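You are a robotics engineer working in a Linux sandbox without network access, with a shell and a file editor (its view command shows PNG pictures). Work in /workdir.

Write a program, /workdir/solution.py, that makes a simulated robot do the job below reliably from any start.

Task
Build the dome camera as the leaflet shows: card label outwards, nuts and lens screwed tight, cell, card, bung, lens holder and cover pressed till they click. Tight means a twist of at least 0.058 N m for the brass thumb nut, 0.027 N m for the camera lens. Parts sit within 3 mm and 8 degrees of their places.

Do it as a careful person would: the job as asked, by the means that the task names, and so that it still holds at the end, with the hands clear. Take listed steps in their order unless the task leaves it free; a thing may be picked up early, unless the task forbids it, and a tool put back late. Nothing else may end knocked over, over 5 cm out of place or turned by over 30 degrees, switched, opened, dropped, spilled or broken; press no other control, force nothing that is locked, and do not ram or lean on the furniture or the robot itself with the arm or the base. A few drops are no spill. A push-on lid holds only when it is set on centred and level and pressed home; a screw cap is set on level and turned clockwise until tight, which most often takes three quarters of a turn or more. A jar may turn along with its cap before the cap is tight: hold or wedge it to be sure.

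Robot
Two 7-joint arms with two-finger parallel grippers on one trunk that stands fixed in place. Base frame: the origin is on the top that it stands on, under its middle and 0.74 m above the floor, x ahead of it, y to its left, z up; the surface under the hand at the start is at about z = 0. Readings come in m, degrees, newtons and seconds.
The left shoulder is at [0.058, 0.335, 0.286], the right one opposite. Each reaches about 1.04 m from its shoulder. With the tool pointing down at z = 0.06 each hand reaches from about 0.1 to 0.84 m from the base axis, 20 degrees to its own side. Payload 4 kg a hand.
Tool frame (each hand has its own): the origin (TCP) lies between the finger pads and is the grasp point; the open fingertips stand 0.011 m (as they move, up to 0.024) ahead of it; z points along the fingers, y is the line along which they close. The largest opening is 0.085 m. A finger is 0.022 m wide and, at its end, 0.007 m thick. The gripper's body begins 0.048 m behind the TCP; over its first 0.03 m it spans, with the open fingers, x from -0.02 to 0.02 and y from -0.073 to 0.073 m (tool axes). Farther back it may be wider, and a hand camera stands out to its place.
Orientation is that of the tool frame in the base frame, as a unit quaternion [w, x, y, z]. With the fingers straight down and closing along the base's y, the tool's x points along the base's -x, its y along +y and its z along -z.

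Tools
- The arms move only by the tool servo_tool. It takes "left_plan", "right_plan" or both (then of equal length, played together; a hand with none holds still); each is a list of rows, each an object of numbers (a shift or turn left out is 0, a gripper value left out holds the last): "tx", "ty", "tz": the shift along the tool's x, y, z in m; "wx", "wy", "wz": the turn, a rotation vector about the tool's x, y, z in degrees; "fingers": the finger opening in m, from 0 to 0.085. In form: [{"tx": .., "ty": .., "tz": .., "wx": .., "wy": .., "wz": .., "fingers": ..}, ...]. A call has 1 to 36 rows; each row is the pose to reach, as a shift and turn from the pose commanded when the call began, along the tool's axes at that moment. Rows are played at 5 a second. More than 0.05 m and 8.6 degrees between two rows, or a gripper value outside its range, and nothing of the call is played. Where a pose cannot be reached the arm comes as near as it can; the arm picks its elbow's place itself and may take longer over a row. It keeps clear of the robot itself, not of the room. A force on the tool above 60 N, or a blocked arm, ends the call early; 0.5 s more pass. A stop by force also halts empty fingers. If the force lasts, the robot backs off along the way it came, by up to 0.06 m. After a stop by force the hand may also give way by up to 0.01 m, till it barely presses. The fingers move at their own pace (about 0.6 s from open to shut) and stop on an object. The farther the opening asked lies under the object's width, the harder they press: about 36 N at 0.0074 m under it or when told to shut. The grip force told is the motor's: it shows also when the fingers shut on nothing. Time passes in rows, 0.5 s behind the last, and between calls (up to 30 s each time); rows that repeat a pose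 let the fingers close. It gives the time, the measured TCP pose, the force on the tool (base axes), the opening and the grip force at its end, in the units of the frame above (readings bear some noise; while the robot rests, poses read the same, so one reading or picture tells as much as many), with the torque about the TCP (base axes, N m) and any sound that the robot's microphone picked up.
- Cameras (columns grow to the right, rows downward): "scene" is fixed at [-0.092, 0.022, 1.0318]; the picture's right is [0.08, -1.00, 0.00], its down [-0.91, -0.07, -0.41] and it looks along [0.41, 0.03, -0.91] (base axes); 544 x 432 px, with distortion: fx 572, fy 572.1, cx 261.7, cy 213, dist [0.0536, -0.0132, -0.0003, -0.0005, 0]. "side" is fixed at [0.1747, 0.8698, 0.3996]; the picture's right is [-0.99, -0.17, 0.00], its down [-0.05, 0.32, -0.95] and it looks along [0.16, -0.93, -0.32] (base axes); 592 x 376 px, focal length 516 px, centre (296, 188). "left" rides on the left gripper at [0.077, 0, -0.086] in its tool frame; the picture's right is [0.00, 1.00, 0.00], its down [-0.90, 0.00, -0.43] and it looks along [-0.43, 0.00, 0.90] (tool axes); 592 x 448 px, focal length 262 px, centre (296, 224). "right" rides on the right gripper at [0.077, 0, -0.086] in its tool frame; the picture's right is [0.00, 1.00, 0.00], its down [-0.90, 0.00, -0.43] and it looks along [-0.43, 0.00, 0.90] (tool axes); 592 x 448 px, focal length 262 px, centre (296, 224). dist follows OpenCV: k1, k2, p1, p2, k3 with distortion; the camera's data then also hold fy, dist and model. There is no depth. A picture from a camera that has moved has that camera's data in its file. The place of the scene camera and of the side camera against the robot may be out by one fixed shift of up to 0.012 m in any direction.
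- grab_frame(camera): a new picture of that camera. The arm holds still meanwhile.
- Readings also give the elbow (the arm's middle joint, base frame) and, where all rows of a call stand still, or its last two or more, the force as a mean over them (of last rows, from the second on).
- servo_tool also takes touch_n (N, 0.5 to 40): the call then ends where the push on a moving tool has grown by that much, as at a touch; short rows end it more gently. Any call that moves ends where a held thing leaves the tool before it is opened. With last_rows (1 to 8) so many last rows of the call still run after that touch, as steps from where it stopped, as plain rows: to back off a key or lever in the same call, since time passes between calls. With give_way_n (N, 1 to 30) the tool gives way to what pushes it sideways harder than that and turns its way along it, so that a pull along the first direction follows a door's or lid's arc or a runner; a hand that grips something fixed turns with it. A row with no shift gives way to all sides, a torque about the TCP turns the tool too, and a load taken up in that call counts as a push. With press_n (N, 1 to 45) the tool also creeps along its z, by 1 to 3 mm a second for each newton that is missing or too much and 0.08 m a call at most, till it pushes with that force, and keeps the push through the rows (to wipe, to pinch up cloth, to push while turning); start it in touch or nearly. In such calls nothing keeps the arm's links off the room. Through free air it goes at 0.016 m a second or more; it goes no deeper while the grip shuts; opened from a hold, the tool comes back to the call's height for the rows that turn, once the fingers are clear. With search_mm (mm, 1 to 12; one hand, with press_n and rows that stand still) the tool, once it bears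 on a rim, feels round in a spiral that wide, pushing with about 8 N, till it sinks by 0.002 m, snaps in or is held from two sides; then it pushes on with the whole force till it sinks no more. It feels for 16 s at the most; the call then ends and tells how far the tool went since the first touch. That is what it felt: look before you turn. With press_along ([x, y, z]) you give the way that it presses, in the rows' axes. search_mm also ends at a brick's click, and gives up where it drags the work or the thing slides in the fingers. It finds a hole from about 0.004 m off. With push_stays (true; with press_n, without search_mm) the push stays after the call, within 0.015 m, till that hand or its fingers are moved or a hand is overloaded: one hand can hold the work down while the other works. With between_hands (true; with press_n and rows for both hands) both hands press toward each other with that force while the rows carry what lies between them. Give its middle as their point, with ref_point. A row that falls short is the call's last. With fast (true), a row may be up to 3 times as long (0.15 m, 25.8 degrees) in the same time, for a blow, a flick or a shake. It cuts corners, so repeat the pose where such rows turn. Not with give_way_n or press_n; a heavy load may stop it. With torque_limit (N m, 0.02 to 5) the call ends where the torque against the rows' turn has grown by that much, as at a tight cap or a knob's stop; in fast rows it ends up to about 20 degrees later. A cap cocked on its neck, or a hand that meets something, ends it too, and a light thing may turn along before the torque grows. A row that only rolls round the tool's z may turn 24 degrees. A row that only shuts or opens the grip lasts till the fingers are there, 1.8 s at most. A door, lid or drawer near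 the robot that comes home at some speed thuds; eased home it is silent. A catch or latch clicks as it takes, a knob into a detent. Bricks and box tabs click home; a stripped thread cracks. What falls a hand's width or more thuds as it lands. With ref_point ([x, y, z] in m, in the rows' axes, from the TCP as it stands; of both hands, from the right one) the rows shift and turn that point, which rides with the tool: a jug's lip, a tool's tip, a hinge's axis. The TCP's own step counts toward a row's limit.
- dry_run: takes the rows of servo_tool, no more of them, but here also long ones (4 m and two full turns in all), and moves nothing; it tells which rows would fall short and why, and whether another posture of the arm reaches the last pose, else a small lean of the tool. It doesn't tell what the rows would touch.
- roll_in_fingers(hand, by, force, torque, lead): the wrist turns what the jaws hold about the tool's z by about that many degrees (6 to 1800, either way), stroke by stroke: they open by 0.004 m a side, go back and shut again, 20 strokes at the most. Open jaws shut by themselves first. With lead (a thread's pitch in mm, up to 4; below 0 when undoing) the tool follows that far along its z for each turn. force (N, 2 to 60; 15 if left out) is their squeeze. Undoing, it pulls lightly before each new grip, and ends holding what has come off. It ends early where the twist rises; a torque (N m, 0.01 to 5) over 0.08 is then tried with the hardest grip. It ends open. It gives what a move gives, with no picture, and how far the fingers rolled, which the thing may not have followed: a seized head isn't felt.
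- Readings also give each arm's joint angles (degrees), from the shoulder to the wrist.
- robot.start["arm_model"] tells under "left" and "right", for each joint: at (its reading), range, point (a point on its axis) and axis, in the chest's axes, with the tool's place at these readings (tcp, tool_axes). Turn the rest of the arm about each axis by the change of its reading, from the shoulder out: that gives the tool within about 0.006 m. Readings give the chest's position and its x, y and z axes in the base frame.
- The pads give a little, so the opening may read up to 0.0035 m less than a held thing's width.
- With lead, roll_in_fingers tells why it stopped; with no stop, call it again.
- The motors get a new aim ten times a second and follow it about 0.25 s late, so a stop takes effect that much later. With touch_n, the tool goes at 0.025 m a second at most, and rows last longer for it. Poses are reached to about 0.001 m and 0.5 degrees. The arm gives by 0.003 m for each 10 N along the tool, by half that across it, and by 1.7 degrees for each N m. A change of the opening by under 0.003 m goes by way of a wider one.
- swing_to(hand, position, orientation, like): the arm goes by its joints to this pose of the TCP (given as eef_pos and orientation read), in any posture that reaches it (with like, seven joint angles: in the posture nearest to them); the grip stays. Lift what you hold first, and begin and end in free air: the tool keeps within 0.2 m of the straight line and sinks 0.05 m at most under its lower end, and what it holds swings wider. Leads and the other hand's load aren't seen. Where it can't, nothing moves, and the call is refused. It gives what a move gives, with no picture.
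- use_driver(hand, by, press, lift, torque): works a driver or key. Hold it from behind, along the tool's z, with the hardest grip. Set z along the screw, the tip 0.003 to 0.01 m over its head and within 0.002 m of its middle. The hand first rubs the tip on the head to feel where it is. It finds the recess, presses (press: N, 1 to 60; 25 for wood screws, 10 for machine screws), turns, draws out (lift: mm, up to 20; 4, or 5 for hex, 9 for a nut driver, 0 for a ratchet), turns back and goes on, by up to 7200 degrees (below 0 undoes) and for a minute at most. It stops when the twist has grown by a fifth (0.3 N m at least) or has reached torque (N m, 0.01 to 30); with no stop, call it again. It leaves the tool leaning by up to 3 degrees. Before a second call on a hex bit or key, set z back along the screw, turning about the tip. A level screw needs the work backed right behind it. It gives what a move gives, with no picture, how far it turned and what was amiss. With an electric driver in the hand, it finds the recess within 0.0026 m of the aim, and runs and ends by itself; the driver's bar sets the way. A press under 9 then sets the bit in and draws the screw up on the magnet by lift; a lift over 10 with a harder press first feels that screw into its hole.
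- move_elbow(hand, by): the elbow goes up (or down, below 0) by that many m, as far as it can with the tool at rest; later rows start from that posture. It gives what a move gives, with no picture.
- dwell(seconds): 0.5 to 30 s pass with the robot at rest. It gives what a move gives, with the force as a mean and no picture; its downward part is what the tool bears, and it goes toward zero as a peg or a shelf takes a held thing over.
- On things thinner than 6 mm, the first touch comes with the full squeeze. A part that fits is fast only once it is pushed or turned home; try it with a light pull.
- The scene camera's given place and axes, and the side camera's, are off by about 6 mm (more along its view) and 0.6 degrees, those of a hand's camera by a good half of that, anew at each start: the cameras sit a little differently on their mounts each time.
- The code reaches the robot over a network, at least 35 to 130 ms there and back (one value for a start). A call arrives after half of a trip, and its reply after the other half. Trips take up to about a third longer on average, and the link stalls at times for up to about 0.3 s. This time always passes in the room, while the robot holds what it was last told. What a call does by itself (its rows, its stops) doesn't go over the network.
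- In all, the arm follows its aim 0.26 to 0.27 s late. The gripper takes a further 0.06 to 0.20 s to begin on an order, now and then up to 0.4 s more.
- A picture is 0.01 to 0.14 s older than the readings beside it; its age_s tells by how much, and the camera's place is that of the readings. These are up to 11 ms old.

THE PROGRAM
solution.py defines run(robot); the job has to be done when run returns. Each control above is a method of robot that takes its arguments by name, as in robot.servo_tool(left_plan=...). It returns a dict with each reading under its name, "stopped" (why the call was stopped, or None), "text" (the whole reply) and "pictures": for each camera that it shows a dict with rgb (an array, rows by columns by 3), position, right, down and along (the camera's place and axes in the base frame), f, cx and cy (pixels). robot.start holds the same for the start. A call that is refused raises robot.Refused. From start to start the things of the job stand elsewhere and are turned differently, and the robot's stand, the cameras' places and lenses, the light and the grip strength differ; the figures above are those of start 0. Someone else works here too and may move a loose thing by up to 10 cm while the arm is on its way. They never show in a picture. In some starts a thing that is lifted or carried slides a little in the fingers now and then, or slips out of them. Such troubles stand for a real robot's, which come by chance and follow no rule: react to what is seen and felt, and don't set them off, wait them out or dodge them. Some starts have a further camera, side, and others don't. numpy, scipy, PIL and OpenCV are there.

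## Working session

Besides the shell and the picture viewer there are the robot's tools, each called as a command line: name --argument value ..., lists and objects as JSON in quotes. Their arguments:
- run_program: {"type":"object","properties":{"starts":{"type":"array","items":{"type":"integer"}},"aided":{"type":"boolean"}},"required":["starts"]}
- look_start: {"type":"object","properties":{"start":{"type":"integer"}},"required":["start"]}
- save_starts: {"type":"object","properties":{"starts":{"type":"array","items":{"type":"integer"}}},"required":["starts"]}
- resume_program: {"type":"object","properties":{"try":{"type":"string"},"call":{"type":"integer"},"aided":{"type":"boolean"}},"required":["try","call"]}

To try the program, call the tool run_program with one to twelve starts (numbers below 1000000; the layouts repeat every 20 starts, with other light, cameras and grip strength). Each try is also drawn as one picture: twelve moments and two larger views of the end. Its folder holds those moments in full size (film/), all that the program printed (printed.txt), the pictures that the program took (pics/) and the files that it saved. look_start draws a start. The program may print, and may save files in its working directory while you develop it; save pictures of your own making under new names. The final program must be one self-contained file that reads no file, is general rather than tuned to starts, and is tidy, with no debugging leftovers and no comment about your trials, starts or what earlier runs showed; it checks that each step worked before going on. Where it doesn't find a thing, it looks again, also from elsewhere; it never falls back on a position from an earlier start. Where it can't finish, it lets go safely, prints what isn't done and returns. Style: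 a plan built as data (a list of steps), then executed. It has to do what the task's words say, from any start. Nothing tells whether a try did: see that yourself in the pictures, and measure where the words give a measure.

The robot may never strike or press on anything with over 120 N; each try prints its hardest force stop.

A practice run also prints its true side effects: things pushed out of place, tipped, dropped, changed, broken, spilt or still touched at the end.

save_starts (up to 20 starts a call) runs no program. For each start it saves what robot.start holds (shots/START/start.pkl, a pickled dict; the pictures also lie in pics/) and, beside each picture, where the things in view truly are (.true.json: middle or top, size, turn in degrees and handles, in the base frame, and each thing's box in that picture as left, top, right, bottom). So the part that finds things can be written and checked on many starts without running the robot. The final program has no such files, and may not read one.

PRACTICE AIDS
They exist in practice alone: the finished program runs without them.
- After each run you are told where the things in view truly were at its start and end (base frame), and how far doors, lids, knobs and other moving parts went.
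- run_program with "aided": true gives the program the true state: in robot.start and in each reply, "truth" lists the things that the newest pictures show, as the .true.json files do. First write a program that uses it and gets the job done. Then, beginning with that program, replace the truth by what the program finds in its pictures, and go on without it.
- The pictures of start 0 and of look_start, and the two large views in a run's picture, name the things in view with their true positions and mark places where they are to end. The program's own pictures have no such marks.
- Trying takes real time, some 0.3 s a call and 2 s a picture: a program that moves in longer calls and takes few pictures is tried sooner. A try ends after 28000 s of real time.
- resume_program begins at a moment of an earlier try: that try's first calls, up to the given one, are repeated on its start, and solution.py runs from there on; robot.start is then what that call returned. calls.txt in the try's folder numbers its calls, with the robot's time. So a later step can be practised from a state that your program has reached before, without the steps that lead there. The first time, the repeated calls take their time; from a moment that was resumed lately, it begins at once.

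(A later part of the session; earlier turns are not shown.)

```bash
cd /workdir && cat src/c_kit* src/d_vision*
```

```text
# ---------------------------------------------------------------- the kit

MAT_Z = 0.008
STUDS = ((-20, -20), (-20, 20), (21, 0))

# Each paint's log brightness against the mat and its log red and log blue over green; then how much its brightness,
# its strength and its hue vary. A paint often looks stronger than this, seldom paler.
PAINTS = {
    "white": ((0.33, 0.03, -0.06), (0.35, 0.08, 0.05)),
    "metal": ((0.05, 0.02, -0.03), (0.55, 0.12, 0.08)),
    "grey": ((-0.25, -0.01, 0.05), (0.28, 0.05, 0.045)),
    "slate": ((-0.47, -0.01, 0.04), (0.28, 0.06, 0.055)),
    "black": ((-0.78, 0.00, 0.01), (0.42, 0.09, 0.10)),
    "glass": ((-0.60, -0.08, 0.28), (0.42, 0.14, 0.10)),
    "purple": ((0.08, 0.23, 0.48), (0.40, 0.17, 0.08)),
    "orange": ((0.32, 0.52, -0.50), (0.32, 0.19, 0.16)),
    "brass": ((0.00, 0.20, -0.72), (0.48, 0.26, 0.09)),
    "yellow": ((0.25, 0.14, -0.80), (0.42, 0.27, 0.08)),
    "red": ((0.03, 0.72, -0.03), (0.35, 0.24, 0.10)),
    "blue": ((0.00, -0.35, 0.49), (0.40, 0.22, 0.09)),
    "green": ((0.10, -0.63, -0.41), (0.40, 0.28, 0.09)),
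}


def gauge(paint):
    """The matrix that measures a colour's difference from the paint in brightness, strength and hue."""
    colour, spreads = np.array(PAINTS[paint])
    hue = unit(colour * [0, 1, 1])
    return np.array([X, hue, np.cross(X, hue)]) / spreads[:, None]


def trace(piece):
    """Points on a piece's edges with the edges' directions; the piece lies left of its top edges."""
    points, ways = [], []
    if piece.round:
        for radius, sense in [(piece.half[0], 1)] + [(piece.bore, -1)] * (piece.bore > 0):
            spokes = circle(int(np.clip(radius / MM * 3, 10, 60)))
            points += [spokes * radius + Z * end * piece.half[2] for end in (1, -1)]
            ways += [np.cross(Z, spokes) * sense] * 2
    else:
        for way, side, up in ((X, Y, Z), (Y, -X, Z), (Z, X, Y)):
            count = int(min(np.abs(piece.half @ way) / MM * 0.8, 12))
            steps = (np.arange(count)[:, None] + 0.5) / max(count, 1) * 2 - 1
            for across, end in product((1, -1), (1, -1)):
                points.append((steps * way + across * side + end * up) * piece.half)
                ways.append(np.tile(-across * way, (count, 1)))
    return piece.pose.place(np.vstack(points)), np.vstack(ways) @ piece.pose.axes.T


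def coat(piece):
    """Points spread over a piece's faces, with their normals."""
    faces = []
    if piece.round:
        count = int(np.clip(piece.half[0] / MM * 1.6, 6, 30))
        radii = [(piece.half[0] + piece.bore) / 2] if piece.bore else [piece.half[0] * 0.3, piece.half[0] * 0.7]
        faces += [(circle(count) * radius + Z * end * piece.half[2], Z * end) for radius in radii for end in (1, -1)]
        levels = [level for level in (-0.55, 0, 0.55) if piece.half[2] > (0.004 if level else 0.002)]
        faces += [(circle(count) * piece.half[0] + Z * level * piece.half[2], circle(count)) for level in levels]
    else:
        for axis, end in product(range(3), (1, -1)):
            counts = np.minimum((np.roll(piece.half, -axis)[:2] + 0.0015) // 0.0025, 7)
            grid = np.reshape(list(product(*((np.arange(count) + 0.5) / count * 2 - 1 for count in counts), [end])), (-1, 3))
            faces.append((np.roll(grid, axis, 1) * piece.half, np.roll(Z * end, axis)))
    return (piece.pose.place(np.vstack([points for points, _ in faces])),
            np.vstack([np.broadcast_to(normal, points.shape) for points, normal in faces]))


class Kind:
    """A kind of part: its pieces about the middle of its foot, and how many the kit holds.

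    A piece without paint shows by its edges alone, and the bulk not even by these. The look repeats after a turn by the
    period; 0 means round.
    """

    def __init__(self, name, pieces, count=1, period=0, bulk=()):
        self.name, self.pieces, self.count, self.period, self.bulk = name, pieces, count, period, list(bulk)
        self.corners = np.vstack([piece.corners() for piece in pieces + self.bulk])
        self.height, self.radius = self.corners[:, 2].max(), np.abs(self.corners[:, :2]).max()
        self.large = bool(self.radius > 0.02)
        painted = [piece for piece in pieces if piece.paint]
        traces, coats = [trace(piece) for piece in pieces], [coat(piece) for piece in painted]
        self.edges, self.ways = (np.vstack(column) for column in zip(*traces))
        self.bright = np.concatenate([(points[:, 2] > piece.corners()[:, 2].max() - 1e-6) & (piece.paint == "white")
                                      for piece, (points, _) in zip(pieces, traces)])
        self.skin, self.normals = (np.vstack(column) for column in zip(*coats))
        paints = [piece.paint for piece, (points, _) in zip(painted, coats) for _ in points]
        self.colours, self.gauges = np.array([PAINTS[paint][0] for paint in paints]), np.array([gauge(paint) for paint in paints])


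@dataclass(eq=False)
class Part:
    kind: Kind
    pose: Pose
    score: float = 0.0
    checked: bool = False

    @property
    def middle(self):
        return self.pose.place(Z * self.kind.height / 2)

    @property
    def merit(self):
        """The score, marked down for a stance that is seldom met with."""
        odds = (1, 0.68, 0.68, 0.8) if self.kind in SCATTERED else (1, 0.8, 0.8, 0.9)
        return self.score * np.interp(self.pose.tilt, (5, 9, 60, 80), odds)

    def reversed(self):
        """The part turned end for end."""
        return replace(self, pose=self.pose @ Pose(Z * self.kind.height, turn(X * 180)))

    def solids(self):
        return [piece.moved(self.pose) for piece in self.kind.pieces + self.kind.bulk]


def board(paint, *fittings):
    return [block((-28, 28), (-28, 28), (0, 1.6), paint), *fittings] + [post(x, y, 2.5, (1.6, 1.61)) for x, y in STUDS]


BASE = Kind("base", [post(0, 0, 62.2, (14, 22.5), "white", 60.2), post(6, -45.3, 9.7, (14, 24), "black", 7.6),
                     post(6, 45.3, 9.1, (14, 23.5), "white", 7.1), post(45.2, -22, 10, (14, 23.5), "white", 6.2),
                     block((-49.5, -43.7), (-14.4, 14.4), (14, 29), "metal")]
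            + [post(x, y, 4.4, (14, 20.5), "white") for x, y in STUDS] + [post(x, y, 1.9, (20.5, 43), "metal") for x, y in STUDS],
            period=360)
CELL = Kind("cell", [post(0, 0, 7, (0, 25), "purple"), post(0, 0, 5.5, (25, 25.3), "metal")])
CAPSULE = Kind("capsule", [post(0, 0, 6.5, (0, 24), "orange")])
GROOVES = Kind("capsule's grooves", [post(0, 0, 6.55, zs, "orange") for zs in ((14.4, 18.5), (16.9, 21))])
BUNG = Kind("bung", [post(0, 0, 5.6, (0, 9), "grey"), post(0, 0, 9.3, (9, 19), "grey")])
CARD = Kind("card", [block((-1.05, 1.05), (-12, 12), (0, 32), "blue"), block((-1.15, -1.05), (-10, 10), (17.5, 30.5), "white"),
                     block((1.05, 1.15), (-10, 10), (0.5, 7), "brass")], period=360)
BLUE_BOARD = Kind("blue board", board("blue", block((-7, 7), (-9, 9), (1.6, 11), "yellow"),
                                      block((-22.5, -15.5), (-7, 7), (1.6, 2.8), "slate"),
                                      block((1.5, 10.5), (14.5, 23.5), (1.6, 2.8), "slate"),
                                      *(post(x, -20, 3.1, (1.6, 9), "metal") for x in (-0.5, 8.5))), period=360)
SPACER = Kind("spacer", [post(0, 0, 6, (0, 12), "white", 2.3)], 3)
GREEN_BOARD = Kind("green board", board("green", block((-25, -20), (-8, 8), (1.6, 4.6), "white"),
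                                        block((-1, 11), (15, 25), (1.6, 2.8), "slate"),
                                        block((-2, 12), (-24, -16), (1.6, 2.8), "slate"),
                                        *(block(xs, ys, (1.6, 5.6), "black") for edge in ((10.5, 12.3), (-12.3, -10.5))
                                          for xs, ys in ((edge, (-12.3, 12.3)), ((-12.3, 12.3), edge)))), period=360)
NUT = Kind("nut", [post(0, 0, 6.75, (0, 10), "brass", 2.2)], 3)
HOLDER = Kind("lens holder", [block((-10, 10), (-10, 10), (0, 12), "black"), post(0, 0, 8.6, (12, 20), "black", 6.3)],
              period=90)
RING = Kind("lamp ring", [post(0, 0, 25, (0, 5.5), "red", 9.5)] + [post(x, y, 2, (5.5, 6.3)) for x, y, _ in circle(12) * 20.5], period=30)
LENS = Kind("lens", [post(0, 0, 5.8, (0, 7), "black"), post(0, 0, 9.9, (7, 20.5), "black"),
                     post(0, 0, 8.6, (20.5, 21), "metal", 7), post(0, 0, 7, (20.5, 20.9), "glass")])
COLLAR = Kind("collar", [post(0, 0, 15.5, (0, 18), "slate", 11)])
COVER = Kind("cover", [post(0, 0, 66, (0, 29), "white"), post(0, 0, 27.5, (47, 48), "slate")],
             bulk=[post(0, 0, 60, (29, 40)), post(0, 0, 44, (40, 46)), post(0, 0, 27.5, (46, 90))])
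SCATTERED = (CELL, CAPSULE, BUNG, SPACER, NUT, HOLDER, LENS, COLLAR)
KIT = SCATTERED + (CARD, BLUE_BOARD, GREEN_BOARD, RING, COVER)


# ---------------------------------------------------------------- seeing

SIGHT = 0.33
RAY_STEPS = np.r_[0.2, 0.6:6:0.9, 7:40:2.5] * MM


def unhidden(pieces, points, eye):
    """Which of the points the eye sees past the pieces."""
    rays = (points[:, None] + unit(eye - points)[:, None] * RAY_STEPS[:, None]).reshape(-1, 3)
    inside = np.any([piece.distance(rays) < -0.00005 for piece in pieces], axis=0)
    return ~inside.reshape(-1, len(RAY_STEPS)).any(axis=1)


def outline(kind, eye, covering=()):
    """The edges that an eye in the part's frame sees: points, directions, and which have a bright face to their left."""
    points, ways = [kind.edges], [kind.ways]
    for piece in kind.pieces:
        count = int(piece.half[2] / MM * 0.8)
        toward = (eye - piece.pose.at) * [1, 1, 0]
        if piece.round and count and np.linalg.norm(toward) > 1.5 * piece.half[0]:
            angle = np.degrees(np.arccos(piece.half[0] / np.linalg.norm(toward)))
            levels = ((np.arange(count)[:, None] + 0.5) / count * 2 - 1) * Z * piece.half[2]
            points += [piece.pose.at + turn(Z * side * angle) @ unit(toward) * piece.half[0] + levels for side in (1, -1)]
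            ways += [np.tile(Z, (count, 1))] * 2
    points, ways = np.vstack(points), np.vstack(ways)
    seen = unhidden(kind.pieces + list(covering), points, eye)
    return points[seen], ways[seen], np.r_[kind.bright, np.zeros(len(points) - len(kind.bright), bool)][seen]


def lookup(image, pixels, smooth=cv2.INTER_LINEAR):
    return cv2.remap(image, np.ascontiguousarray(pixels, np.float32), None, smooth, borderMode=cv2.BORDER_CONSTANT)


class Camera:
    """What is learnt about a hand camera: how it sits on its mount, and its colour cast."""

    def __init__(self):
        self.offset = Pose(np.zeros(3))
        self.cast = None


class View:
    """One picture, with the solids that hide some of it."""

    def __init__(self, picture, camera, hiding):
        self.camera, self.focus = camera, picture["f"]
        self.centre = np.array([picture["cx"], picture["cy"]]) - 0.5
        self.mount = Pose(np.array(picture["position"]), np.array([picture[key] for key in ("right", "down", "along")]).T)
        rgb = picture["rgb"].astype(np.float32)
        self.free = np.zeros(rgb.shape[:2], np.float32)
        self.free[3:-3, 3:-3] = 1
        for solid in hiding:
            self.hide(solid)
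        self.tones = cv2.GaussianBlur(np.sqrt(rgb + 8), (0, 0), 0.7)
        self.grain = self.edge_field()
        self.colours = self.colour_field(cv2.GaussianBlur(rgb, (0, 0), 0.7))

    @property
    def pose(self):
        return self.mount @ self.camera.offset

    def pixels(self, local):
        return local[..., :2] / np.maximum(local[..., 2:], 0.005) * self.focus + self.centre

    def project(self, points):
        return self.pixels(self.pose.local(points))

    def hide(self, solid):
        corners = self.pose.local(solid.corners())
        points = np.linspace(corners[:, None], corners[None], 6).reshape(-1, 3)
        pixels = self.pixels(points[points[:, 2] > 0.012])
        if len(pixels):
            cv2.fillConvexPoly(self.free, cv2.convexHull(pixels.round().astype(np.int32)), 0)

    def edge_field(self):
        """The edges' directions as doubled angles, of length near 1 where an edge is clear."""
        across, down = (cv2.Sobel(self.tones, -1, *order, ksize=3, scale=0.125) for order in ((1, 0), (0, 1)))
        xx, yy, xy = ((a * b).mean(axis=2) for a, b in ((across, across), (down, down), (across, down)))
        return np.dstack([yy - xx, -2 * xy]) / (xx + yy + 0.15 ** 2)[..., None]

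    def colour_field(self, rgb):
        """Colours as in PAINTS. The mat is grey, and the table is about as blue as the mat."""
        if self.camera.cast is None:
            seen = rgb[self.free > 0]
            plain = seen[(np.ptp(seen, axis=1) < 0.3 * seen[:, 1]) & (seen[:, 1] > np.median(seen[:, 1]))]
            self.camera.cast = np.median(plain / plain[:, 1:2], axis=0)
        logs = np.log(rgb / self.camera.cast + 8)
        blue = np.clip(rgb[::2, ::2, 2] / self.camera.cast[2], 0, 255).astype(np.uint8)
        known = self.free[::2, ::2]
        filling = cv2.GaussianBlur(blue * known, (0, 0), 8) / (cv2.GaussianBlur(known, (0, 0), 8) + 1e-6)
        light = cv2.medianBlur(np.where(known > 0, blue, filling).astype(np.uint8), 45)
        light = np.log(cv2.resize(light, rgb.shape[1::-1]) + np.float32(8))
        return np.dstack([logs.max(axis=2) - light, logs[..., 0] - logs[..., 1], logs[..., 2] - logs[..., 1]])

    def shows(self, points):
        local = self.pose.local(points)
        return (lookup(self.free, self.pixels(local)[None])[0] > 0.99) & (np.linalg.norm(local, axis=1) < SIGHT)

    def blobs(self, scale):
        """The rays to the things that stand out from their ground. The scale is 1 for small parts."""
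        tones = cv2.resize(np.clip(self.tones * 15, 0, 255).astype(np.uint8), None, fx=1 / scale, fy=1 / scale)
        odd = np.linalg.norm(tones.astype(np.float32) - cv2.medianBlur(tones, 51), axis=2) / 15
        odd = cv2.GaussianBlur(np.log1p(odd) * cv2.resize(self.free, odd.shape[::-1]), (0, 0), 4)
        pixels = np.argwhere((odd == cv2.dilate(odd, np.ones((17, 17)))) & (odd > 0.6))[:, ::-1] * scale
        rays = unit(np.c_[(pixels - self.centre) / self.focus, np.ones(len(pixels))] @ self.pose.axes.T)
        return rays[rays[:, 2] * SIGHT < MAT_Z - self.pose.at[2]]

    def point_on(self, ray, height):
        return self.pose.at + ray * (height - self.pose.at[2]) / ray[2]

    def directions(self, points, ways):
        return unit(self.project(points + ways * 1e-4) - self.project(points))

    def match(self, part, shifts, covering=()):
        """For each shift of the part: how well its edges and its colours fit, and how much of it is in the picture."""
        kind, back = part.kind, part.pose.inverse()
        eye, covering = back.place(self.pose.at), [solid.moved(back) for solid in covering]
        points, ways, _ = outline(kind, eye, covering)
        facing = np.flatnonzero(np.sum(unit(eye - kind.skin) * kind.normals, axis=1) > 0.25)
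        facing = facing[unhidden(kind.pieces + covering, kind.skin[facing], eye)]
        if not len(points) or not len(facing):
            return np.zeros((3, len(shifts)))
        points, ways = part.pose.place(points), ways @ part.pose.axes.T
        x, y = self.directions(points, ways).T
        pixels = self.project(points + shifts[:, None])
        free = lookup(self.free, pixels)
        edges = np.sum(lookup(self.grain, pixels) * np.c_[x * x - y * y, 2 * x * y], axis=2)
        pixels = self.project(part.pose.place(kind.skin[facing]) + shifts[:, None])
        shade = np.outer(0.6 * (np.clip(kind.normals[facing] @ part.pose.axes[2], 0, 1) - 1), X)
        errors = kind.gauges[facing] @ (lookup(self.colours, pixels) - kind.colours[facing] - shade).transpose(1, 2, 0)
        misfit = np.sum(np.minimum(errors, errors * [[1], [0.5], [1]]) ** 2, axis=1).T
        shown = lookup(self.free, pixels)
        return np.array([(edges * free).sum(axis=1) / (free.sum(axis=1) + 1),
                         (shown / (1 + (misfit / 4) ** 2)).sum(axis=1) / (shown.sum(axis=1) + 1), free.mean(axis=1)])

    def find_edges(self, part, reach, covering=()):
        """The part's edge points, each with the picture's nearest edge across it: normal, place along it and weight."""
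        back = part.pose.inverse()
        local, ways, bright = outline(part.kind, back.place(self.pose.at), [solid.moved(back) for solid in covering])
        if not len(local):
            return local, np.empty((0, 2)), np.empty(0), np.empty(0)
        points = part.pose.place(local)
        pixels = self.project(points)
        normals = self.directions(points, ways @ part.pose.axes.T) @ np.array([[0, -1], [1, 0]])
        steps = np.arange(-reach - 1, reach + 1.01, 0.25)
        tones = lookup(self.tones, pixels[:, None] + steps[:, None] * normals[:, None], cv2.INTER_CUBIC)
        rise, steps = tones[:, 4:] - tones[:, :-4], steps[2:-2]
        strength = np.where((bright & (part.pose.tilt < 40))[:, None], rise.mean(axis=2), np.sqrt((rise ** 2).mean(axis=2)))
        before, here, after = strength[:, :-2], strength[:, 1:-1], strength[:, 2:]
        peaks = np.where((here >= before) & (here >= after), np.maximum(here, 0), 0)
        chosen = np.arange(len(points)), (np.sqrt(peaks) * np.exp(-0.5 * (steps[1:-1] / reach) ** 2)).argmax(axis=1)
        finer = np.clip(0.5 * (before - after) / np.minimum(before - 2 * here + after, -1e-6), -0.5, 0.5)
        found = np.sum(pixels * normals, axis=1) + steps[1:-1][chosen[1]] + 0.25 * finer[chosen]
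        return local, normals, found, np.clip(peaks[chosen] / 0.4, 0, 1) * (lookup(self.free, pixels[None])[0] > 0.99)


def nudged(part, change):
    """The part shifted (mm) and turned about its middle."""
    spin = turn(change[3:])
    return Part(part.kind, Pose(part.middle + change[:3] * MM + spin @ (part.pose.at - part.middle), spin @ part.pose.axes))


def align(views, part, spread, reaches=(3, 2, 1.5), covering=(), camera=None):
    """Moves the part, by about the spread at most, till its outline lies on the pictures' edges.

    If a camera is given, its place on its mount is fitted as well.
    """
    spread = np.r_[spread, [3, 3, 3, 0.4, 0.4, 0.4] if camera else []]
    loose = spread > 0
    first = camera.offset if camera else None

    def attempt(values):
        change = np.zeros(len(spread))
        change[loose] = values * spread[loose]
        if camera:
            camera.offset = first @ Pose(change[6:9] * MM, turn(change[9:]))
        return nudged(part, change[:6])

    def misses(values, found):
        pose = attempt(values).pose
        return np.concatenate([(np.sum(view.project(pose.place(points)) * normals, axis=1) - places) * weights
                               for view, (points, normals, places, weights) in zip(views, found)] + [0.3 * values])

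    values = np.zeros(loose.sum())
    for reach in reaches:
        found = [view.find_edges(attempt(values), reach, covering) for view in views]
        values = least_squares(misses, values, args=(found,), loss="cauchy", f_scale=reach / 3, max_nfev=8, xtol=1e-3).x
    return attempt(values)


def rate(views, part, shifts=np.zeros((1, 3)), covering=()):
    """How well the part, at each shift, agrees with all the views that show it: from 0 to 1."""
    edges, colours, shown = np.stack([view.match(part, shifts, covering) for view in views], axis=1)
    weights = np.clip(shown * 2 - 0.7, 0, 1)
    total = weights.sum(axis=0) + 1e-6
    mean = np.exp((np.log(np.maximum(edges, 0) * colours + 0.02) * weights).sum(axis=0) / total) - 0.02
    return mean * np.minimum(total / 0.7, 1)


def rated(views, part, covering=()):
    return Part(part.kind, part.pose, rate(views, part, covering=covering)[0])


def best(parts):
    return max(parts, key=lambda part: part.merit)


def spots(reach, step):
    steps = np.arange(-round(reach / step), round(reach / step) + 1) * step
    return np.array(list(product(steps, steps, [0])))


def best_shift(views, part, shifts, covering=()):
    scores = rate(views, part, shifts, covering)
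    return Part(part.kind, part.pose.shifted(shifts[scores.argmax()]), scores.max())


def stances(kind, odd):
    """The ways in which a part may rest. The odd ones are upside down, leaning, lying, and for the card askew in a slot."""
    spins = [turn(Z * yaw) for yaw in range(0, kind.period or 1, 15)]
    if kind is CARD:
        askew = [spin @ turn(X * roll) for spin in spins[::12] for roll in range(20, 360, 20) if odd]
        pitches = (30, -30, 65, -65, 115, -115) if odd else (0, 90, -90)
        return askew + [spin @ turn(Y * pitch) for spin in spins for pitch in pitches]
    if not odd:
        return spins
    leaning = [turn(axis * (15 if kind.large else 25)) @ spin for axis in circle(8) for spin in spins]
    toppled = [spin @ turn(X * 180) for spin in spins] + [turn(Z * yaw) @ turn(Y * 90) for yaw in range(0, 360, 15)]
    return leaning if kind.large else leaning + toppled


def resting(kind, axes, point, floor):
    """The part with its middle over the point and its lowest corner on the floor."""
    foot = point - axes[:, 2] * kind.height / 2
    return Part(kind, Pose(np.r_[foot[:2], floor - (kind.corners @ axes[2]).min()], axes))


def fit(views, guesses, reach, covering=()):
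    """The guess that agrees best with the views, once it is shifted by up to the reach and trimmed."""
    rough = sorted((best_shift(views, guess, spots(reach, 0.0017), covering) for guess in guesses), key=lambda part: -part.merit)
    trimmed = [align(views, part, (1.5, 1.5, 0, 0, 0, 6 * bool(part.kind.period or part.pose.tilt > 5)), (2.5, 1.5), covering)
               for part in rough[:3] if part.score > 0.6 * rough[0].score > 0.04]
    return best([rated(views, part, covering) for part in trimmed] + rough[:1])


def find_base(views):
    """The base, wherever it stands in front of the robot."""
    tiles = product(np.arange(0.2, 0.45, 0.1), np.arange(-0.3, 0.35, 0.1))
    base = best(best_shift(views, Part(BASE, Pose(np.array([x, y, 0]))), spots(0.05, 0.0025)) for x, y in tiles)
    return best_shift(views, base, spots(0.003, 0.001))


def calibrate(views, camera, base):
    """Fits the camera's place on its mount together with the base's pose."""
    trials = []
    for depth in np.arange(-12, 13, 3) * MM:
        camera.offset = Pose(Z * depth)
        seen = [best_shift([view], base, spots(0.012, 0.0012)) for view in views]
        trials.append((sum(part.score for part in seen), depth, [view.project(part.middle) for view, part in zip(views, seen)]))
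    _, depth, pixels = max(trials, key=lambda trial: trial[0])

    def misses(values):
        camera.offset = Pose(np.r_[values[:2] * MM, depth])
        return np.ravel([view.project(base.middle + mm(*values[2:], 0)) - pixel for view, pixel in zip(views, pixels)])

    values = least_squares(misses, np.zeros(4), loss="soft_l1").x
    camera.offset, base = Pose(np.r_[values[:2] * MM, depth]), nudged(base, np.r_[values[2:], 0, 0, 0, 0])
    for spread, reaches in (((1, 1, 0, 0, 0, 0), (3, 3, 2)), ((1, 1, 0, 0, 0, 0.3), (2, 1.5, 1.5))):
        base = align(views, base, spread, reaches=reaches, camera=camera)
    base.score = rate(views, base)[0]
    return base
```

```bash
cd /workdir && cat src/e_bench* src/f_find*
```

```text
# ---------------------------------------------------------------- the work place

TABLE = block((-900, 900), (-900, 900), (-50, 0))
MAT = block((-115, 185), (-380, 380), (0, MAT_Z / MM))
WALLS = [block((-600, 600), (-900, -610), (0, 1500)), block((395, 900), (-900, 900), (0, 1500))]
LEAFLET = [block((0, 100), ys, zs).moved(Pose(mm(206, 0, 5), turn(Y * 30)))
           for ys, zs in (((-205, 208), (0, 35)), ((-225, 228), (35, 310)))]
STANDS = ([post(0, 0, 66, (8, 14)), block((62, 84), (-20, 20), (8, 18)), post(8, -200, 10, (8, 20)), post(-65, 305, 10, (8, 20)),
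           post(10, -135, 8, (8, 24)), block((-69, -61), (235, 265), (8, 20))]
          + [block((66, 78), (-10, 10), (8, 16)).moved(Pose(np.zeros(3), turn(Z * yaw))) for yaw in (45, 135, 225, 315)]
          + [block((-5, 35), (y - 20, y + 20), (8, 17)) for y in (165, 265)])
HOMES = {CARD: (-65, 250, 8.3), BLUE_BOARD: (15, 165, 17.3), GREEN_BOARD: (15, 265, 17.3), RING: (10, -135, 17.2)}
SOCKETS = {CELL: (6, -45.3), CAPSULE: (6, 45.3), BUNG: (45.2, -22)}
NEST_PLAY = 0.002
CAMERA_AT = mm(77, 0, -86)
CAMERA_AXES = np.array([[0, 1, 0], [-0.903, 0, -0.43], [-0.43, 0, 0.903]]).T


class Bench:
    """What is known of the work place. The room is placed from the base as first seen; the kit's mat may creep along."""

    def __init__(self):
        self.site = self.mat = self.base = None
        self.loose, self.fitted, self.fixtures, self.empty_grasps = [], [], [], []

    def set_base(self, pose):
        self.site, self.base = Pose(pose.at), Pose(pose.at)
        self.set_mat(pose.at)

    def set_mat(self, point):
        self.mat = Pose(point * [1, 1, 0])
        self.fixtures = [solid.moved(pose) for pose, solids in ((self.site, [TABLE] + LEAFLET + WALLS), (self.mat, [MAT] + STANDS))
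                         for solid in solids]

    def move_base(self, pose):
        """Beyond its play in the nest, the base takes the mat with it."""
        self.base, offset = pose, pose.at - self.mat.at
        self.set_mat(self.mat.at + unit(offset) * max(0, np.linalg.norm(offset) - NEST_PLAY))

    def home(self, kind):
        return self.mat @ Pose(mm(*HOMES[kind]))

    def leaflet(self):
        return [solid.moved(self.site) for solid in LEAFLET]

    def built(self):
        """The base and the parts fitted to it, whose poses are kept in the base's frame."""
        pieces = BASE.pieces + [solid for part in self.fitted for solid in part.solids()]
        return [piece.moved(self.base) for piece in pieces] if self.base else []

    def assembly(self):
        pieces = [piece.moved(part.pose) for part in self.fitted for piece in part.kind.pieces]
        return Part(Kind("assembly", BASE.pieces + pieces), self.base)

    def everything(self, but=None):
        return TRUNK + self.fixtures + self.built() + [solid for part in self.loose if part is not but for solid in part.solids()]

    def floors(self, kind, point):
        """The heights on which such a part may rest near that point, the one right under it first."""
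        ground = self.fixtures + self.built() + [solid for part in self.loose if part.kind is not kind for solid in part.solids()]
        ground = [solid for solid in ground if solid.bounds[1][2] < 0.06 and min(solid.half[:2]) > (0.007 if kind.large else 0.016)]
        columns = point * [1, 1, 0] + np.r_[[np.zeros(3)], circle(4) * max(0.007, 0.7 * kind.radius)]
        tops = [solid.bounds[1][2] * (solid.distance(columns + Z * (solid.bounds[1][2] - 1e-4)) < 0) for solid in ground]
        return list(dict.fromkeys(np.max(tops, axis=0).round(4)))

    def unfitted(self):
        kinds = [part.kind for part in self.fitted]
        return [kind for kind in KIT if kinds.count(kind) < kind.count]

    def missing(self):
        kinds = [part.kind for part in self.loose + self.fitted]
        return [kind for kind in KIT if kinds.count(kind) < kind.count]

    def at_home(self, part):
        """Whether the part is in its stand."""
        return part.kind in HOMES and part.pose.tilt < 7 and np.linalg.norm(part.pose.at - self.home(part.kind).at) < 0.012

    def allows(self, part):
        """Whether a part can be there: not inside something or another's socket, nor where the fingers twice shut on nothing."""
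        if sum(other.kind is part.kind and np.linalg.norm(other.middle - part.middle) < 0.004 for other in self.empty_grasps) > 1:
            return False
        core = part.pose.place(part.kind.skin - 0.0015 * part.kind.normals)
        solids = [solid for solid in self.fixtures + self.built() if part.kind is not CARD or min(solid.half[:2]) > 0.005]
        solids += [solid for other in self.loose if other.kind.large and other.kind is not part.kind for solid in other.solids()]
        solids += [post(*place, 9, (14, 23.5)).moved(self.base) for kind, place in SOCKETS.items() if kind is not part.kind]
        return self.at_home(part) or np.any([solid.distance(core) < 0 for solid in solids], axis=0).mean() < 0.2

    def occupants(self, part):
        """The loose parts of like size that are believed to be where this one is."""
        return [other for other in self.loose if other.kind.large == part.kind.large
                and np.linalg.norm(other.middle - part.middle) < 0.7 * (other.kind.radius + part.kind.radius)]

    def note(self, part):
        """Takes in a loose part. It ousts what was believed in its place, and a doubtful one too many of its kind."""
        self.loose = [other for other in self.loose if other not in self.occupants(part)] + [part]
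        alike = sorted((other for other in self.loose if other.kind is part.kind and other is not part),
                       key=lambda other: (other.checked, other.score))
        if alike and sum(other.kind is part.kind for other in self.loose + self.fitted) > part.kind.count:
            self.loose.remove(alike[0])

    def fit(self, part):
        """Counts a part, given in the base's frame, as fitted."""
        taken = self.occupants(Part(part.kind, self.base @ part.pose))
        self.loose = [other for other in self.loose if other.kind is not part.kind or other not in taken]
        self.fitted.append(part)


class Hand(Arm):
    """An arm with its camera."""

    def __init__(self, link, name, bench):
        super().__init__(link, name, bench.everything)
        self.bench, self.camera, self.width = bench, Camera(), 0.0

    def look(self, covers=()):
        """A picture, in which what lies behind the robot itself, the leaflet and those covers is masked."""
        self.rest()
        picture = self.link.call("grab_frame", camera=self.name)["pictures"][self.name]
        hiding = [solid.moved(self.pose) for solid in hand_blocks(self.opening)[:9]] + self.body()[:14] + self.other.body()
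        return View(dict(picture, position=self.pose.place(CAMERA_AT)), self.camera, hiding + TRUNK + list(covers))

    @property
    def foot(self):
        """The height of the held part's foot."""
        return (self.pose @ self.load.pose).at[2]

    def holds(self):
        return self.load is not None and abs(self.opening - self.width) < min(0.003, self.width / 2)

    def can_reach(self, pose, opening, onward=None, but=None):
        """Whether the arm has a posture for the pose and the onward path, by default straight up, while the other is parked."""
        onward = onward or [pose.shifted(Z * 0.06)]
        solids = self.bench.everything(but) + self.other.parked_body()
        return self.posture_for(pose, solids, self.shape(opening), onward, 1.75 * ROOM) is not None

    def effort(self, pose):
        """About how many seconds it takes this hand to get there."""
        parking = 8 * (self.other.aim.at[2] < PARK_Z - 0.05)
        roll = abs(wrap(pose.yaw - heading(pose.at - self.shoulder) - 180))
        folding = max(0, 0.3 - flat_distance(pose.backed(0.31).at, self.shoulder))
        crossing = max(0, -self.side * pose.at[1] - 0.1)
        return (parking + np.linalg.norm(pose.at - self.aim.at) * 5 + abs(wrap(pose.yaw - self.aim.yaw)) / 40
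                + max(0, roll - 120) / 10 + 80 * folding + 60 * crossing)

    def go(self, pose, fingers=None, onward=()):
        if self.other.load is None:
            self.other.park()
        self.travel(pose, fingers, onward)


def aimed(point, distance, yaw, lean=0):
    """The tool pose that has the point in the middle of the hand's picture."""
    axes = tool_axes(yaw, lean)
    return Pose(point - axes @ (CAMERA_AXES[:, 2] * distance + CAMERA_AT), axes)


def in_frame(pose, points):
    """Which points a picture from that tool pose would show well."""
    local = (pose @ Pose(CAMERA_AT, CAMERA_AXES)).local(points)
    across, down = (local[:, :2] / np.maximum(local[:, 2:], 0.01)).T
    clear = (down < 0.1) | ((np.abs(across) < 0.25) & (down < 0.55))
    return (np.abs(across) < 1) & (down > -0.75) & clear & (np.linalg.norm(local, axis=1) < SIGHT - 0.03)


# ---------------------------------------------------------------- finding the parts

FAINT, LIKELY, FAIR, PLAIN, GOOD, SURE = 0.1, 0.15, 0.2, 0.25, 0.33, 0.45


class Finder:
    """Looks for the base and the parts, and keeps the bench's knowledge of them true."""

    def __init__(self, hands, bench):
        self.hands, self.bench, self.rounds = hands, bench, 0

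    def survey(self):
        """Finds the base and then all the parts. Those that the kit holds in stands are first looked for there."""
        self.find_base()
        self.bench.loose = [Part(kind, self.bench.home(kind)) for kind in HOMES]
        self.search()

    def find_base(self):
        views = []
        for x, y in ((0.33, 0.2), (0.42, 0.14), (0.28, 0.3)):
            for hand in sorted(self.hands, key=lambda hand: -hand.pose.at[1] * hand.side):
                hand.travel(Pose(np.array([x, y * hand.side, 0.27]), tool_axes(0)), WIDE)
                views.append(hand.look())
            base = find_base(views[-2:])
            if base.score > 0.12 and self.calibrate(base):
                return
        raise Trouble("the base is not to be seen")

    def calibrate(self, base):
        """Looks at the base from all round with each hand. That tells how the cameras sit, and the base's true place."""
        self.bench.set_base(base.pose)
        found = []
        for hand in self.hands:
            hand.splay = np.degrees(np.arcsin(np.clip((base.pose.at[1] * hand.side + 0.065) / 0.28, 0, 0.85)))
        for hand in self.hands:
            views = []
            for yaw, lean in ((0, 0), (60, 25), (90, -25), (180, 0), (135, 25)):
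                with suppress(Trouble):
                    hand.go(aimed(base.pose.at + Z * 0.02, 0.19, yaw * hand.side, lean))
                    views.append(hand.look())
            found.append(calibrate(views, hand.camera, base) if len(views) > 2 else Part(BASE, base.pose))
        self.bench.set_base(Pose(np.mean([part.pose.at for part in found], axis=0)))
        return min(part.score for part in found) > 0.35

    def follow_base(self, hand, covering=()):
        """The base has some play in its nest, so it is fitted anew to a close picture. Gives that picture."""
        view = hand.look([solid.moved(hand.pose) for solid in hand.load.solids()] if hand.load else [])
        assembly = best_shift([view], self.bench.assembly(), spots(0.005, 0.001), covering)
        assembly = rated([view], align([view], assembly, (1, 1, 0, 0, 0, 0.7), covering=covering), covering)
        if assembly.score > FAIR:
            self.bench.move_base(assembly.pose)
        return view

    def shift_of(self, part, view):
        """How far the part truly is from its noted place, in a picture from right above it."""
        seen = rated([view], align([view], best_shift([view], part, spots(0.003, 0.0005)), (1, 1, 0, 0, 0, 0)))
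        if seen.score < FAINT:
            raise Trouble("it is no longer there")
        return seen.pose.at - part.pose.at

    def confirm(self, hand, fitted):
        """Checks by sight that a part just let go sits at its place on the base. If not, it counts as loose again."""
        bench = self.bench
        views = [self.follow_base(hand, Part(fitted.kind, bench.base @ fitted.pose).solids())]
        part = Part(fitted.kind, bench.base @ fitted.pose)
        for closer in (False, True):
            views = self.close_views(part) if closer else views
            near = best_shift(views, part, spots(0.002, 0.001), bench.built())
            above = best_shift(views, part, np.outer(np.arange(3, 22, 0.5) * MM, Z), bench.built())
            if near.score > max(FAINT, above.score):
                return
        bench.note(best([near, above]))
        raise Trouble("it is not seen in its place")

    def scout(self, centres, radius):
        """Pictures that together show the ground within the radius of the centres."""
        bench = self.bench
        cells = bench.site.at + np.array(list(product(np.arange(-0.34, 0.28, 0.02), np.arange(-0.48, 0.49, 0.02), [0.012])))
        tall = bench.leaflet() + TRUNK + [hand.column for hand in self.hands]
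        cells = cells[(cells[:, 0] > 0) & (flat_distance(cells[:, None], centres).min(axis=1) < radius)
                      & np.all([solid.distance(cells) > 0.01 for solid in tall], axis=0)]
        aims = bench.site.at + np.array(list(product(np.arange(-0.25, 0.2, 0.07), np.arange(-0.4, 0.41, 0.08), [0.012])))
        twist, self.rounds = 17 * self.rounds, self.rounds + 1
        poses = [aimed(aim, 0.24, yaw + twist) for aim in aims if flat_distance(aim, centres).min() < radius + 0.1
                 for yaw in range(0, 360, 45)]
        options = list(product(self.hands, poses))
        framed = np.array([in_frame(pose, cells) for _, pose in options]).reshape(len(options), len(cells))
        wanted, views = np.ones(len(cells)), []
        while len(views) < 24 and framed.size and (framed @ wanted).max() > min(2.5, 0.03 * len(cells)):
            gains = framed @ wanted / np.array([12 + hand.effort(pose) for hand, pose in options])
            for index in np.argsort(-gains)[:np.count_nonzero(gains > 0.3 * gains.max())]:
                (hand, pose), expected = options[index], framed[index].copy()
                framed[index] = False
                with suppress(Trouble):
                    if hand.can_reach(pose, WIDE):
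                        hand.go(pose, WIDE)
                        views.append(hand.look(bench.leaflet()))
                        wanted *= np.where(self.bares(views[-1], cells), 0.01, np.where(expected, 0.5, 1))
                        break
        return views

    def bares(self, view, points):
        """Which points the picture shows, and not behind the cover."""
        rays, shown = np.linspace(points, view.pose.at, 24)[:12].reshape(-1, 3), view.shows(points)
        for solid in (solid for part in self.bench.loose if part.kind is COVER for solid in part.solids()):
            shown &= solid.distance(rays).reshape(12, -1).min(axis=0) > 0
        return shown

    def sightings(self, views, kind):
        """The places where something of about that size stands out in the pictures and is not yet accounted for."""
        bench, points = self.bench, []
        known = [solid for part in bench.loose if part.checked or part.kind not in SCATTERED for solid in part.solids()]
        scale, height = (3, 0.7 * kind.height) if kind.large else (1, 0.004)
        for view in views:
            for ray in view.blobs(scale):
                point = view.point_on(ray, MAT_Z + height)
                point = view.point_on(ray, bench.floors(kind, point)[0] + height)
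                if all(flat_distance(point, other) > 0.008 for other in points) and clearance(known, point[None]) > 0.002:
                    points.append(point)
        return points

    def guesses(self, views, kinds, odd):
        """The best fit of each kind to each thing that stands out in the pictures, the best first."""
        found = []
        for kind in kinds:
            for point in self.sightings(views, kind):
                near = sorted((view for view in views if self.bares(view, point[None])[0]),
                              key=lambda view: np.linalg.norm(view.pose.at - point))[:2]
                if near:
                    floor = self.bench.floors(kind, point)[0]
                    found.append(fit(near, [resting(kind, axes, point, floor) for axes in stances(kind, odd)], 0.014 + 0.1 * kind.radius))
        return sorted((part for part in found if part.score > FAINT and self.bench.allows(part)), key=lambda part: -part.score)

    def search(self, trail=None):
        """Looks till every part of the kit is accounted for: along the trail first, then everywhere, then less strictly."""
        everywhere = self.bench.site.at[None]
        rounds = [(trail, 0.125, PLAIN), (trail, 0.19, PLAIN)] * (trail is not None) + [(everywhere, 1, PLAIN), (everywhere, 1, FAIR)]
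        for centres, radius, needed in rounds:
            if self.bench.missing():
                self.sift(self.scout(centres, radius), needed)

    def sift(self, views, needed, chase=True):
        """Notes the missing parts that the pictures show, the doubtful ones after a close look.

        If something seen plainly has gone by then, it is looked for round about.
        """
        bench, doubted = self.bench, []
        for large, odd in ((True, False), (False, False), (False, True), (True, True)):
            for guess in self.guesses(views, [kind for kind in bench.missing() if kind.large == large], odd):
                rivals, tried = bench.occupants(guess), [other for other in doubted if other.kind is guess.kind]
                if guess.kind not in bench.missing() or any(rival.checked or rival.kind is guess.kind for rival in rivals):
                    continue
                if guess.score > SURE and not (odd or rivals):
                    bench.note(guess)
                elif (guess.score > max([LIKELY if odd or large else FAIR] + [0.7 * rival.score for rival in rivals])
                      and len(tried) < 4 + 4 * odd and all(flat_distance(other.middle, guess.middle) > 0.015 for other in tried)):
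                    doubted.append(guess)
                    with suppress(Trouble):
                        if self.inspect(guess, needed).score < FAINT and guess.score > GOOD and chase:
                            self.sift(self.scout(guess.middle[None], 0.125), needed, chase=False)

    def close_views(self, part, earlier=()):
        """The earlier pictures of the part and two more, all from different sides."""
        point, views = part.middle, list(earlier)
        distances = np.array([0.16, 0.21, 0.27]) + part.kind.height * (part.kind is COVER)
        options = [(hand, aimed(point, distance, yaw, lean), 4 * rank + abs(lean) / 8) for hand in self.hands
                   for rank, distance in enumerate(distances) for yaw in range(0, 360, 30) for lean in (0, 20, -25, -45)]
        solids = [solid for solid in self.bench.everything() if solid.distance(point[None])[0] > 0.002 and solid.bounds[1][2] > 0.03]
        solids = [solid for solid in solids if not any(np.allclose(solid.pose.at, own.pose.at) for own in part.solids())]

        def cost(option):
            hand, pose, penalty = option
            apart = min([90] + [angle_between(pose.place(CAMERA_AT) - point, view.pose.at - point) for view in views])
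            return hand.effort(pose) + penalty + max(0, 35 - apart)

        for _ in range(2):
            options.sort(key=cost)
            while options:
                hand, pose, _ = options.pop(0)
                ray = np.linspace(point, pose.place(CAMERA_AT), 30)[3:]
                with suppress(Trouble):
                    if clearance(solids, ray, below=0) > 0.005 and hand.can_reach(pose, WIDE):
                        hand.go(pose, WIDE)
                        views.append(hand.look())
                        break
        if not views:
            raise Trouble(f"no hand gets a look at the {part.kind.name}")
        return views

    def identify(self, views, guess):
        """The kind and the stance that fit best to close pictures of a guess."""
        bench = self.bench
        covering = [solid for solid in bench.fixtures + bench.built()
                    if 0.011 < solid.bounds[1][2] < 0.1 and solid.distance(guess.middle[None])[0] < guess.kind.radius + 0.01]

        def best_of(kind, odd, point=guess.middle):
            poses = [resting(kind, axes, point, floor) for floor in bench.floors(kind, point) for axes in stances(kind, odd)]
            part = fit(views, poses + [guess] * (kind is guess.kind), 0.007, covering)
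            return part if bench.allows(part) else replace(part, score=0)

        part = fit(views, [guess], 0.004, covering)
        if not (bench.at_home(part) and part.score > PLAIN):
            kinds = [kind for kind in bench.unfitted() if kind in SCATTERED] if guess.kind in SCATTERED else [guess.kind]
            part = best(best_of(kind, False) for kind in kinds)
            part = best([part] + [best_of(kind, True) for kind in dict.fromkeys((guess.kind, part.kind))])
            if flat_distance(part.middle, guess.middle) > 0.004 and part.score > FAINT:
                part = best([part] + [best_of(part.kind, odd, part.middle) for odd in (False, True)])
        for spread, reaches in [((1.5, 1.5, 1.5, 6, 6, 3), (3, 2, 1.5))] + [((3, 3, 4, 8, 8, 4), (8, 6, 4, 2.5, 1.5))] * part.kind.large:
            free = rated(views, align(views, part, spread, reaches, covering), covering)
            if free.merit > part.merit + 0.03 and free.pose.tilt > 5 and angle_between(free.pose.axes[:, 2], part.pose.axes[:, 2]) > 3:
                part = free
        return self.right_way(views, part, guess) if part.kind in SCATTERED and 45 < part.pose.tilt < 135 else part

    def right_way(self, views, part, guess):
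        """Decides which end of a lying part is its top. In doubt it is as it was, or away from the mat off which it fell."""
        offset = MAT.pose.local(self.bench.mat.local(part.middle))
        outward = unit(offset - np.clip(offset, -MAT.half, MAT.half)) * [1, 1, 0]
        expected = 2 * guess.pose.axes[:, 2] * guess.checked + Z + 0.5 * outward

        def likelihood(option):
            marks = rate(views, Part(GROOVES, option.pose), covering=option.solids()) if part.kind is CAPSULE else rate(views, option)
            return marks[0] + 0.04 * np.sign(option.pose.axes[:, 2] @ expected)

        return max(part, part.reversed(), key=likelihood)

    def inspect(self, guess, needed):
        """Takes a close look at a guess. Gives what fits best there; if that is good enough, it is noted as checked."""
        bench = self.bench
        views = self.close_views(guess)
        part = self.identify(views, guess)
        if 0.8 * needed < part.merit < GOOD:
            part = self.identify(self.close_views(part, views), guess)
        bench.loose = [other for other in bench.loose if other is not guess]
        part.checked = part.merit > needed and bench.allows(part)
        if part.checked:
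            if bench.at_home(part) and not guess.checked:
                bench.set_mat(bench.mat.at + part.pose.at - bench.home(part.kind).at)
            bench.note(part)
        return part

    def locate(self, kind):
        """A loose part of that kind, just seen from close by. One that lies in the base comes first."""
        bench, trail = self.bench, None
        for _ in range(5):
            if not any(part.kind is kind for part in bench.loose):
                self.search(trail)
            guess = min((part for part in bench.loose if part.kind is kind), default=None,
                        key=lambda part: (flat_distance(part.middle, bench.base.at) > BASE.radius, -part.merit))
            if guess is None:
                break
            part, trail = self.inspect(guess, np.clip(0.7 * guess.merit, LIKELY, PLAIN)), guess.middle[None]
            if part.checked and part.kind is kind:
                return part
            self.search(trail)
        raise Trouble(f"the {kind.name} is not to be found")
```

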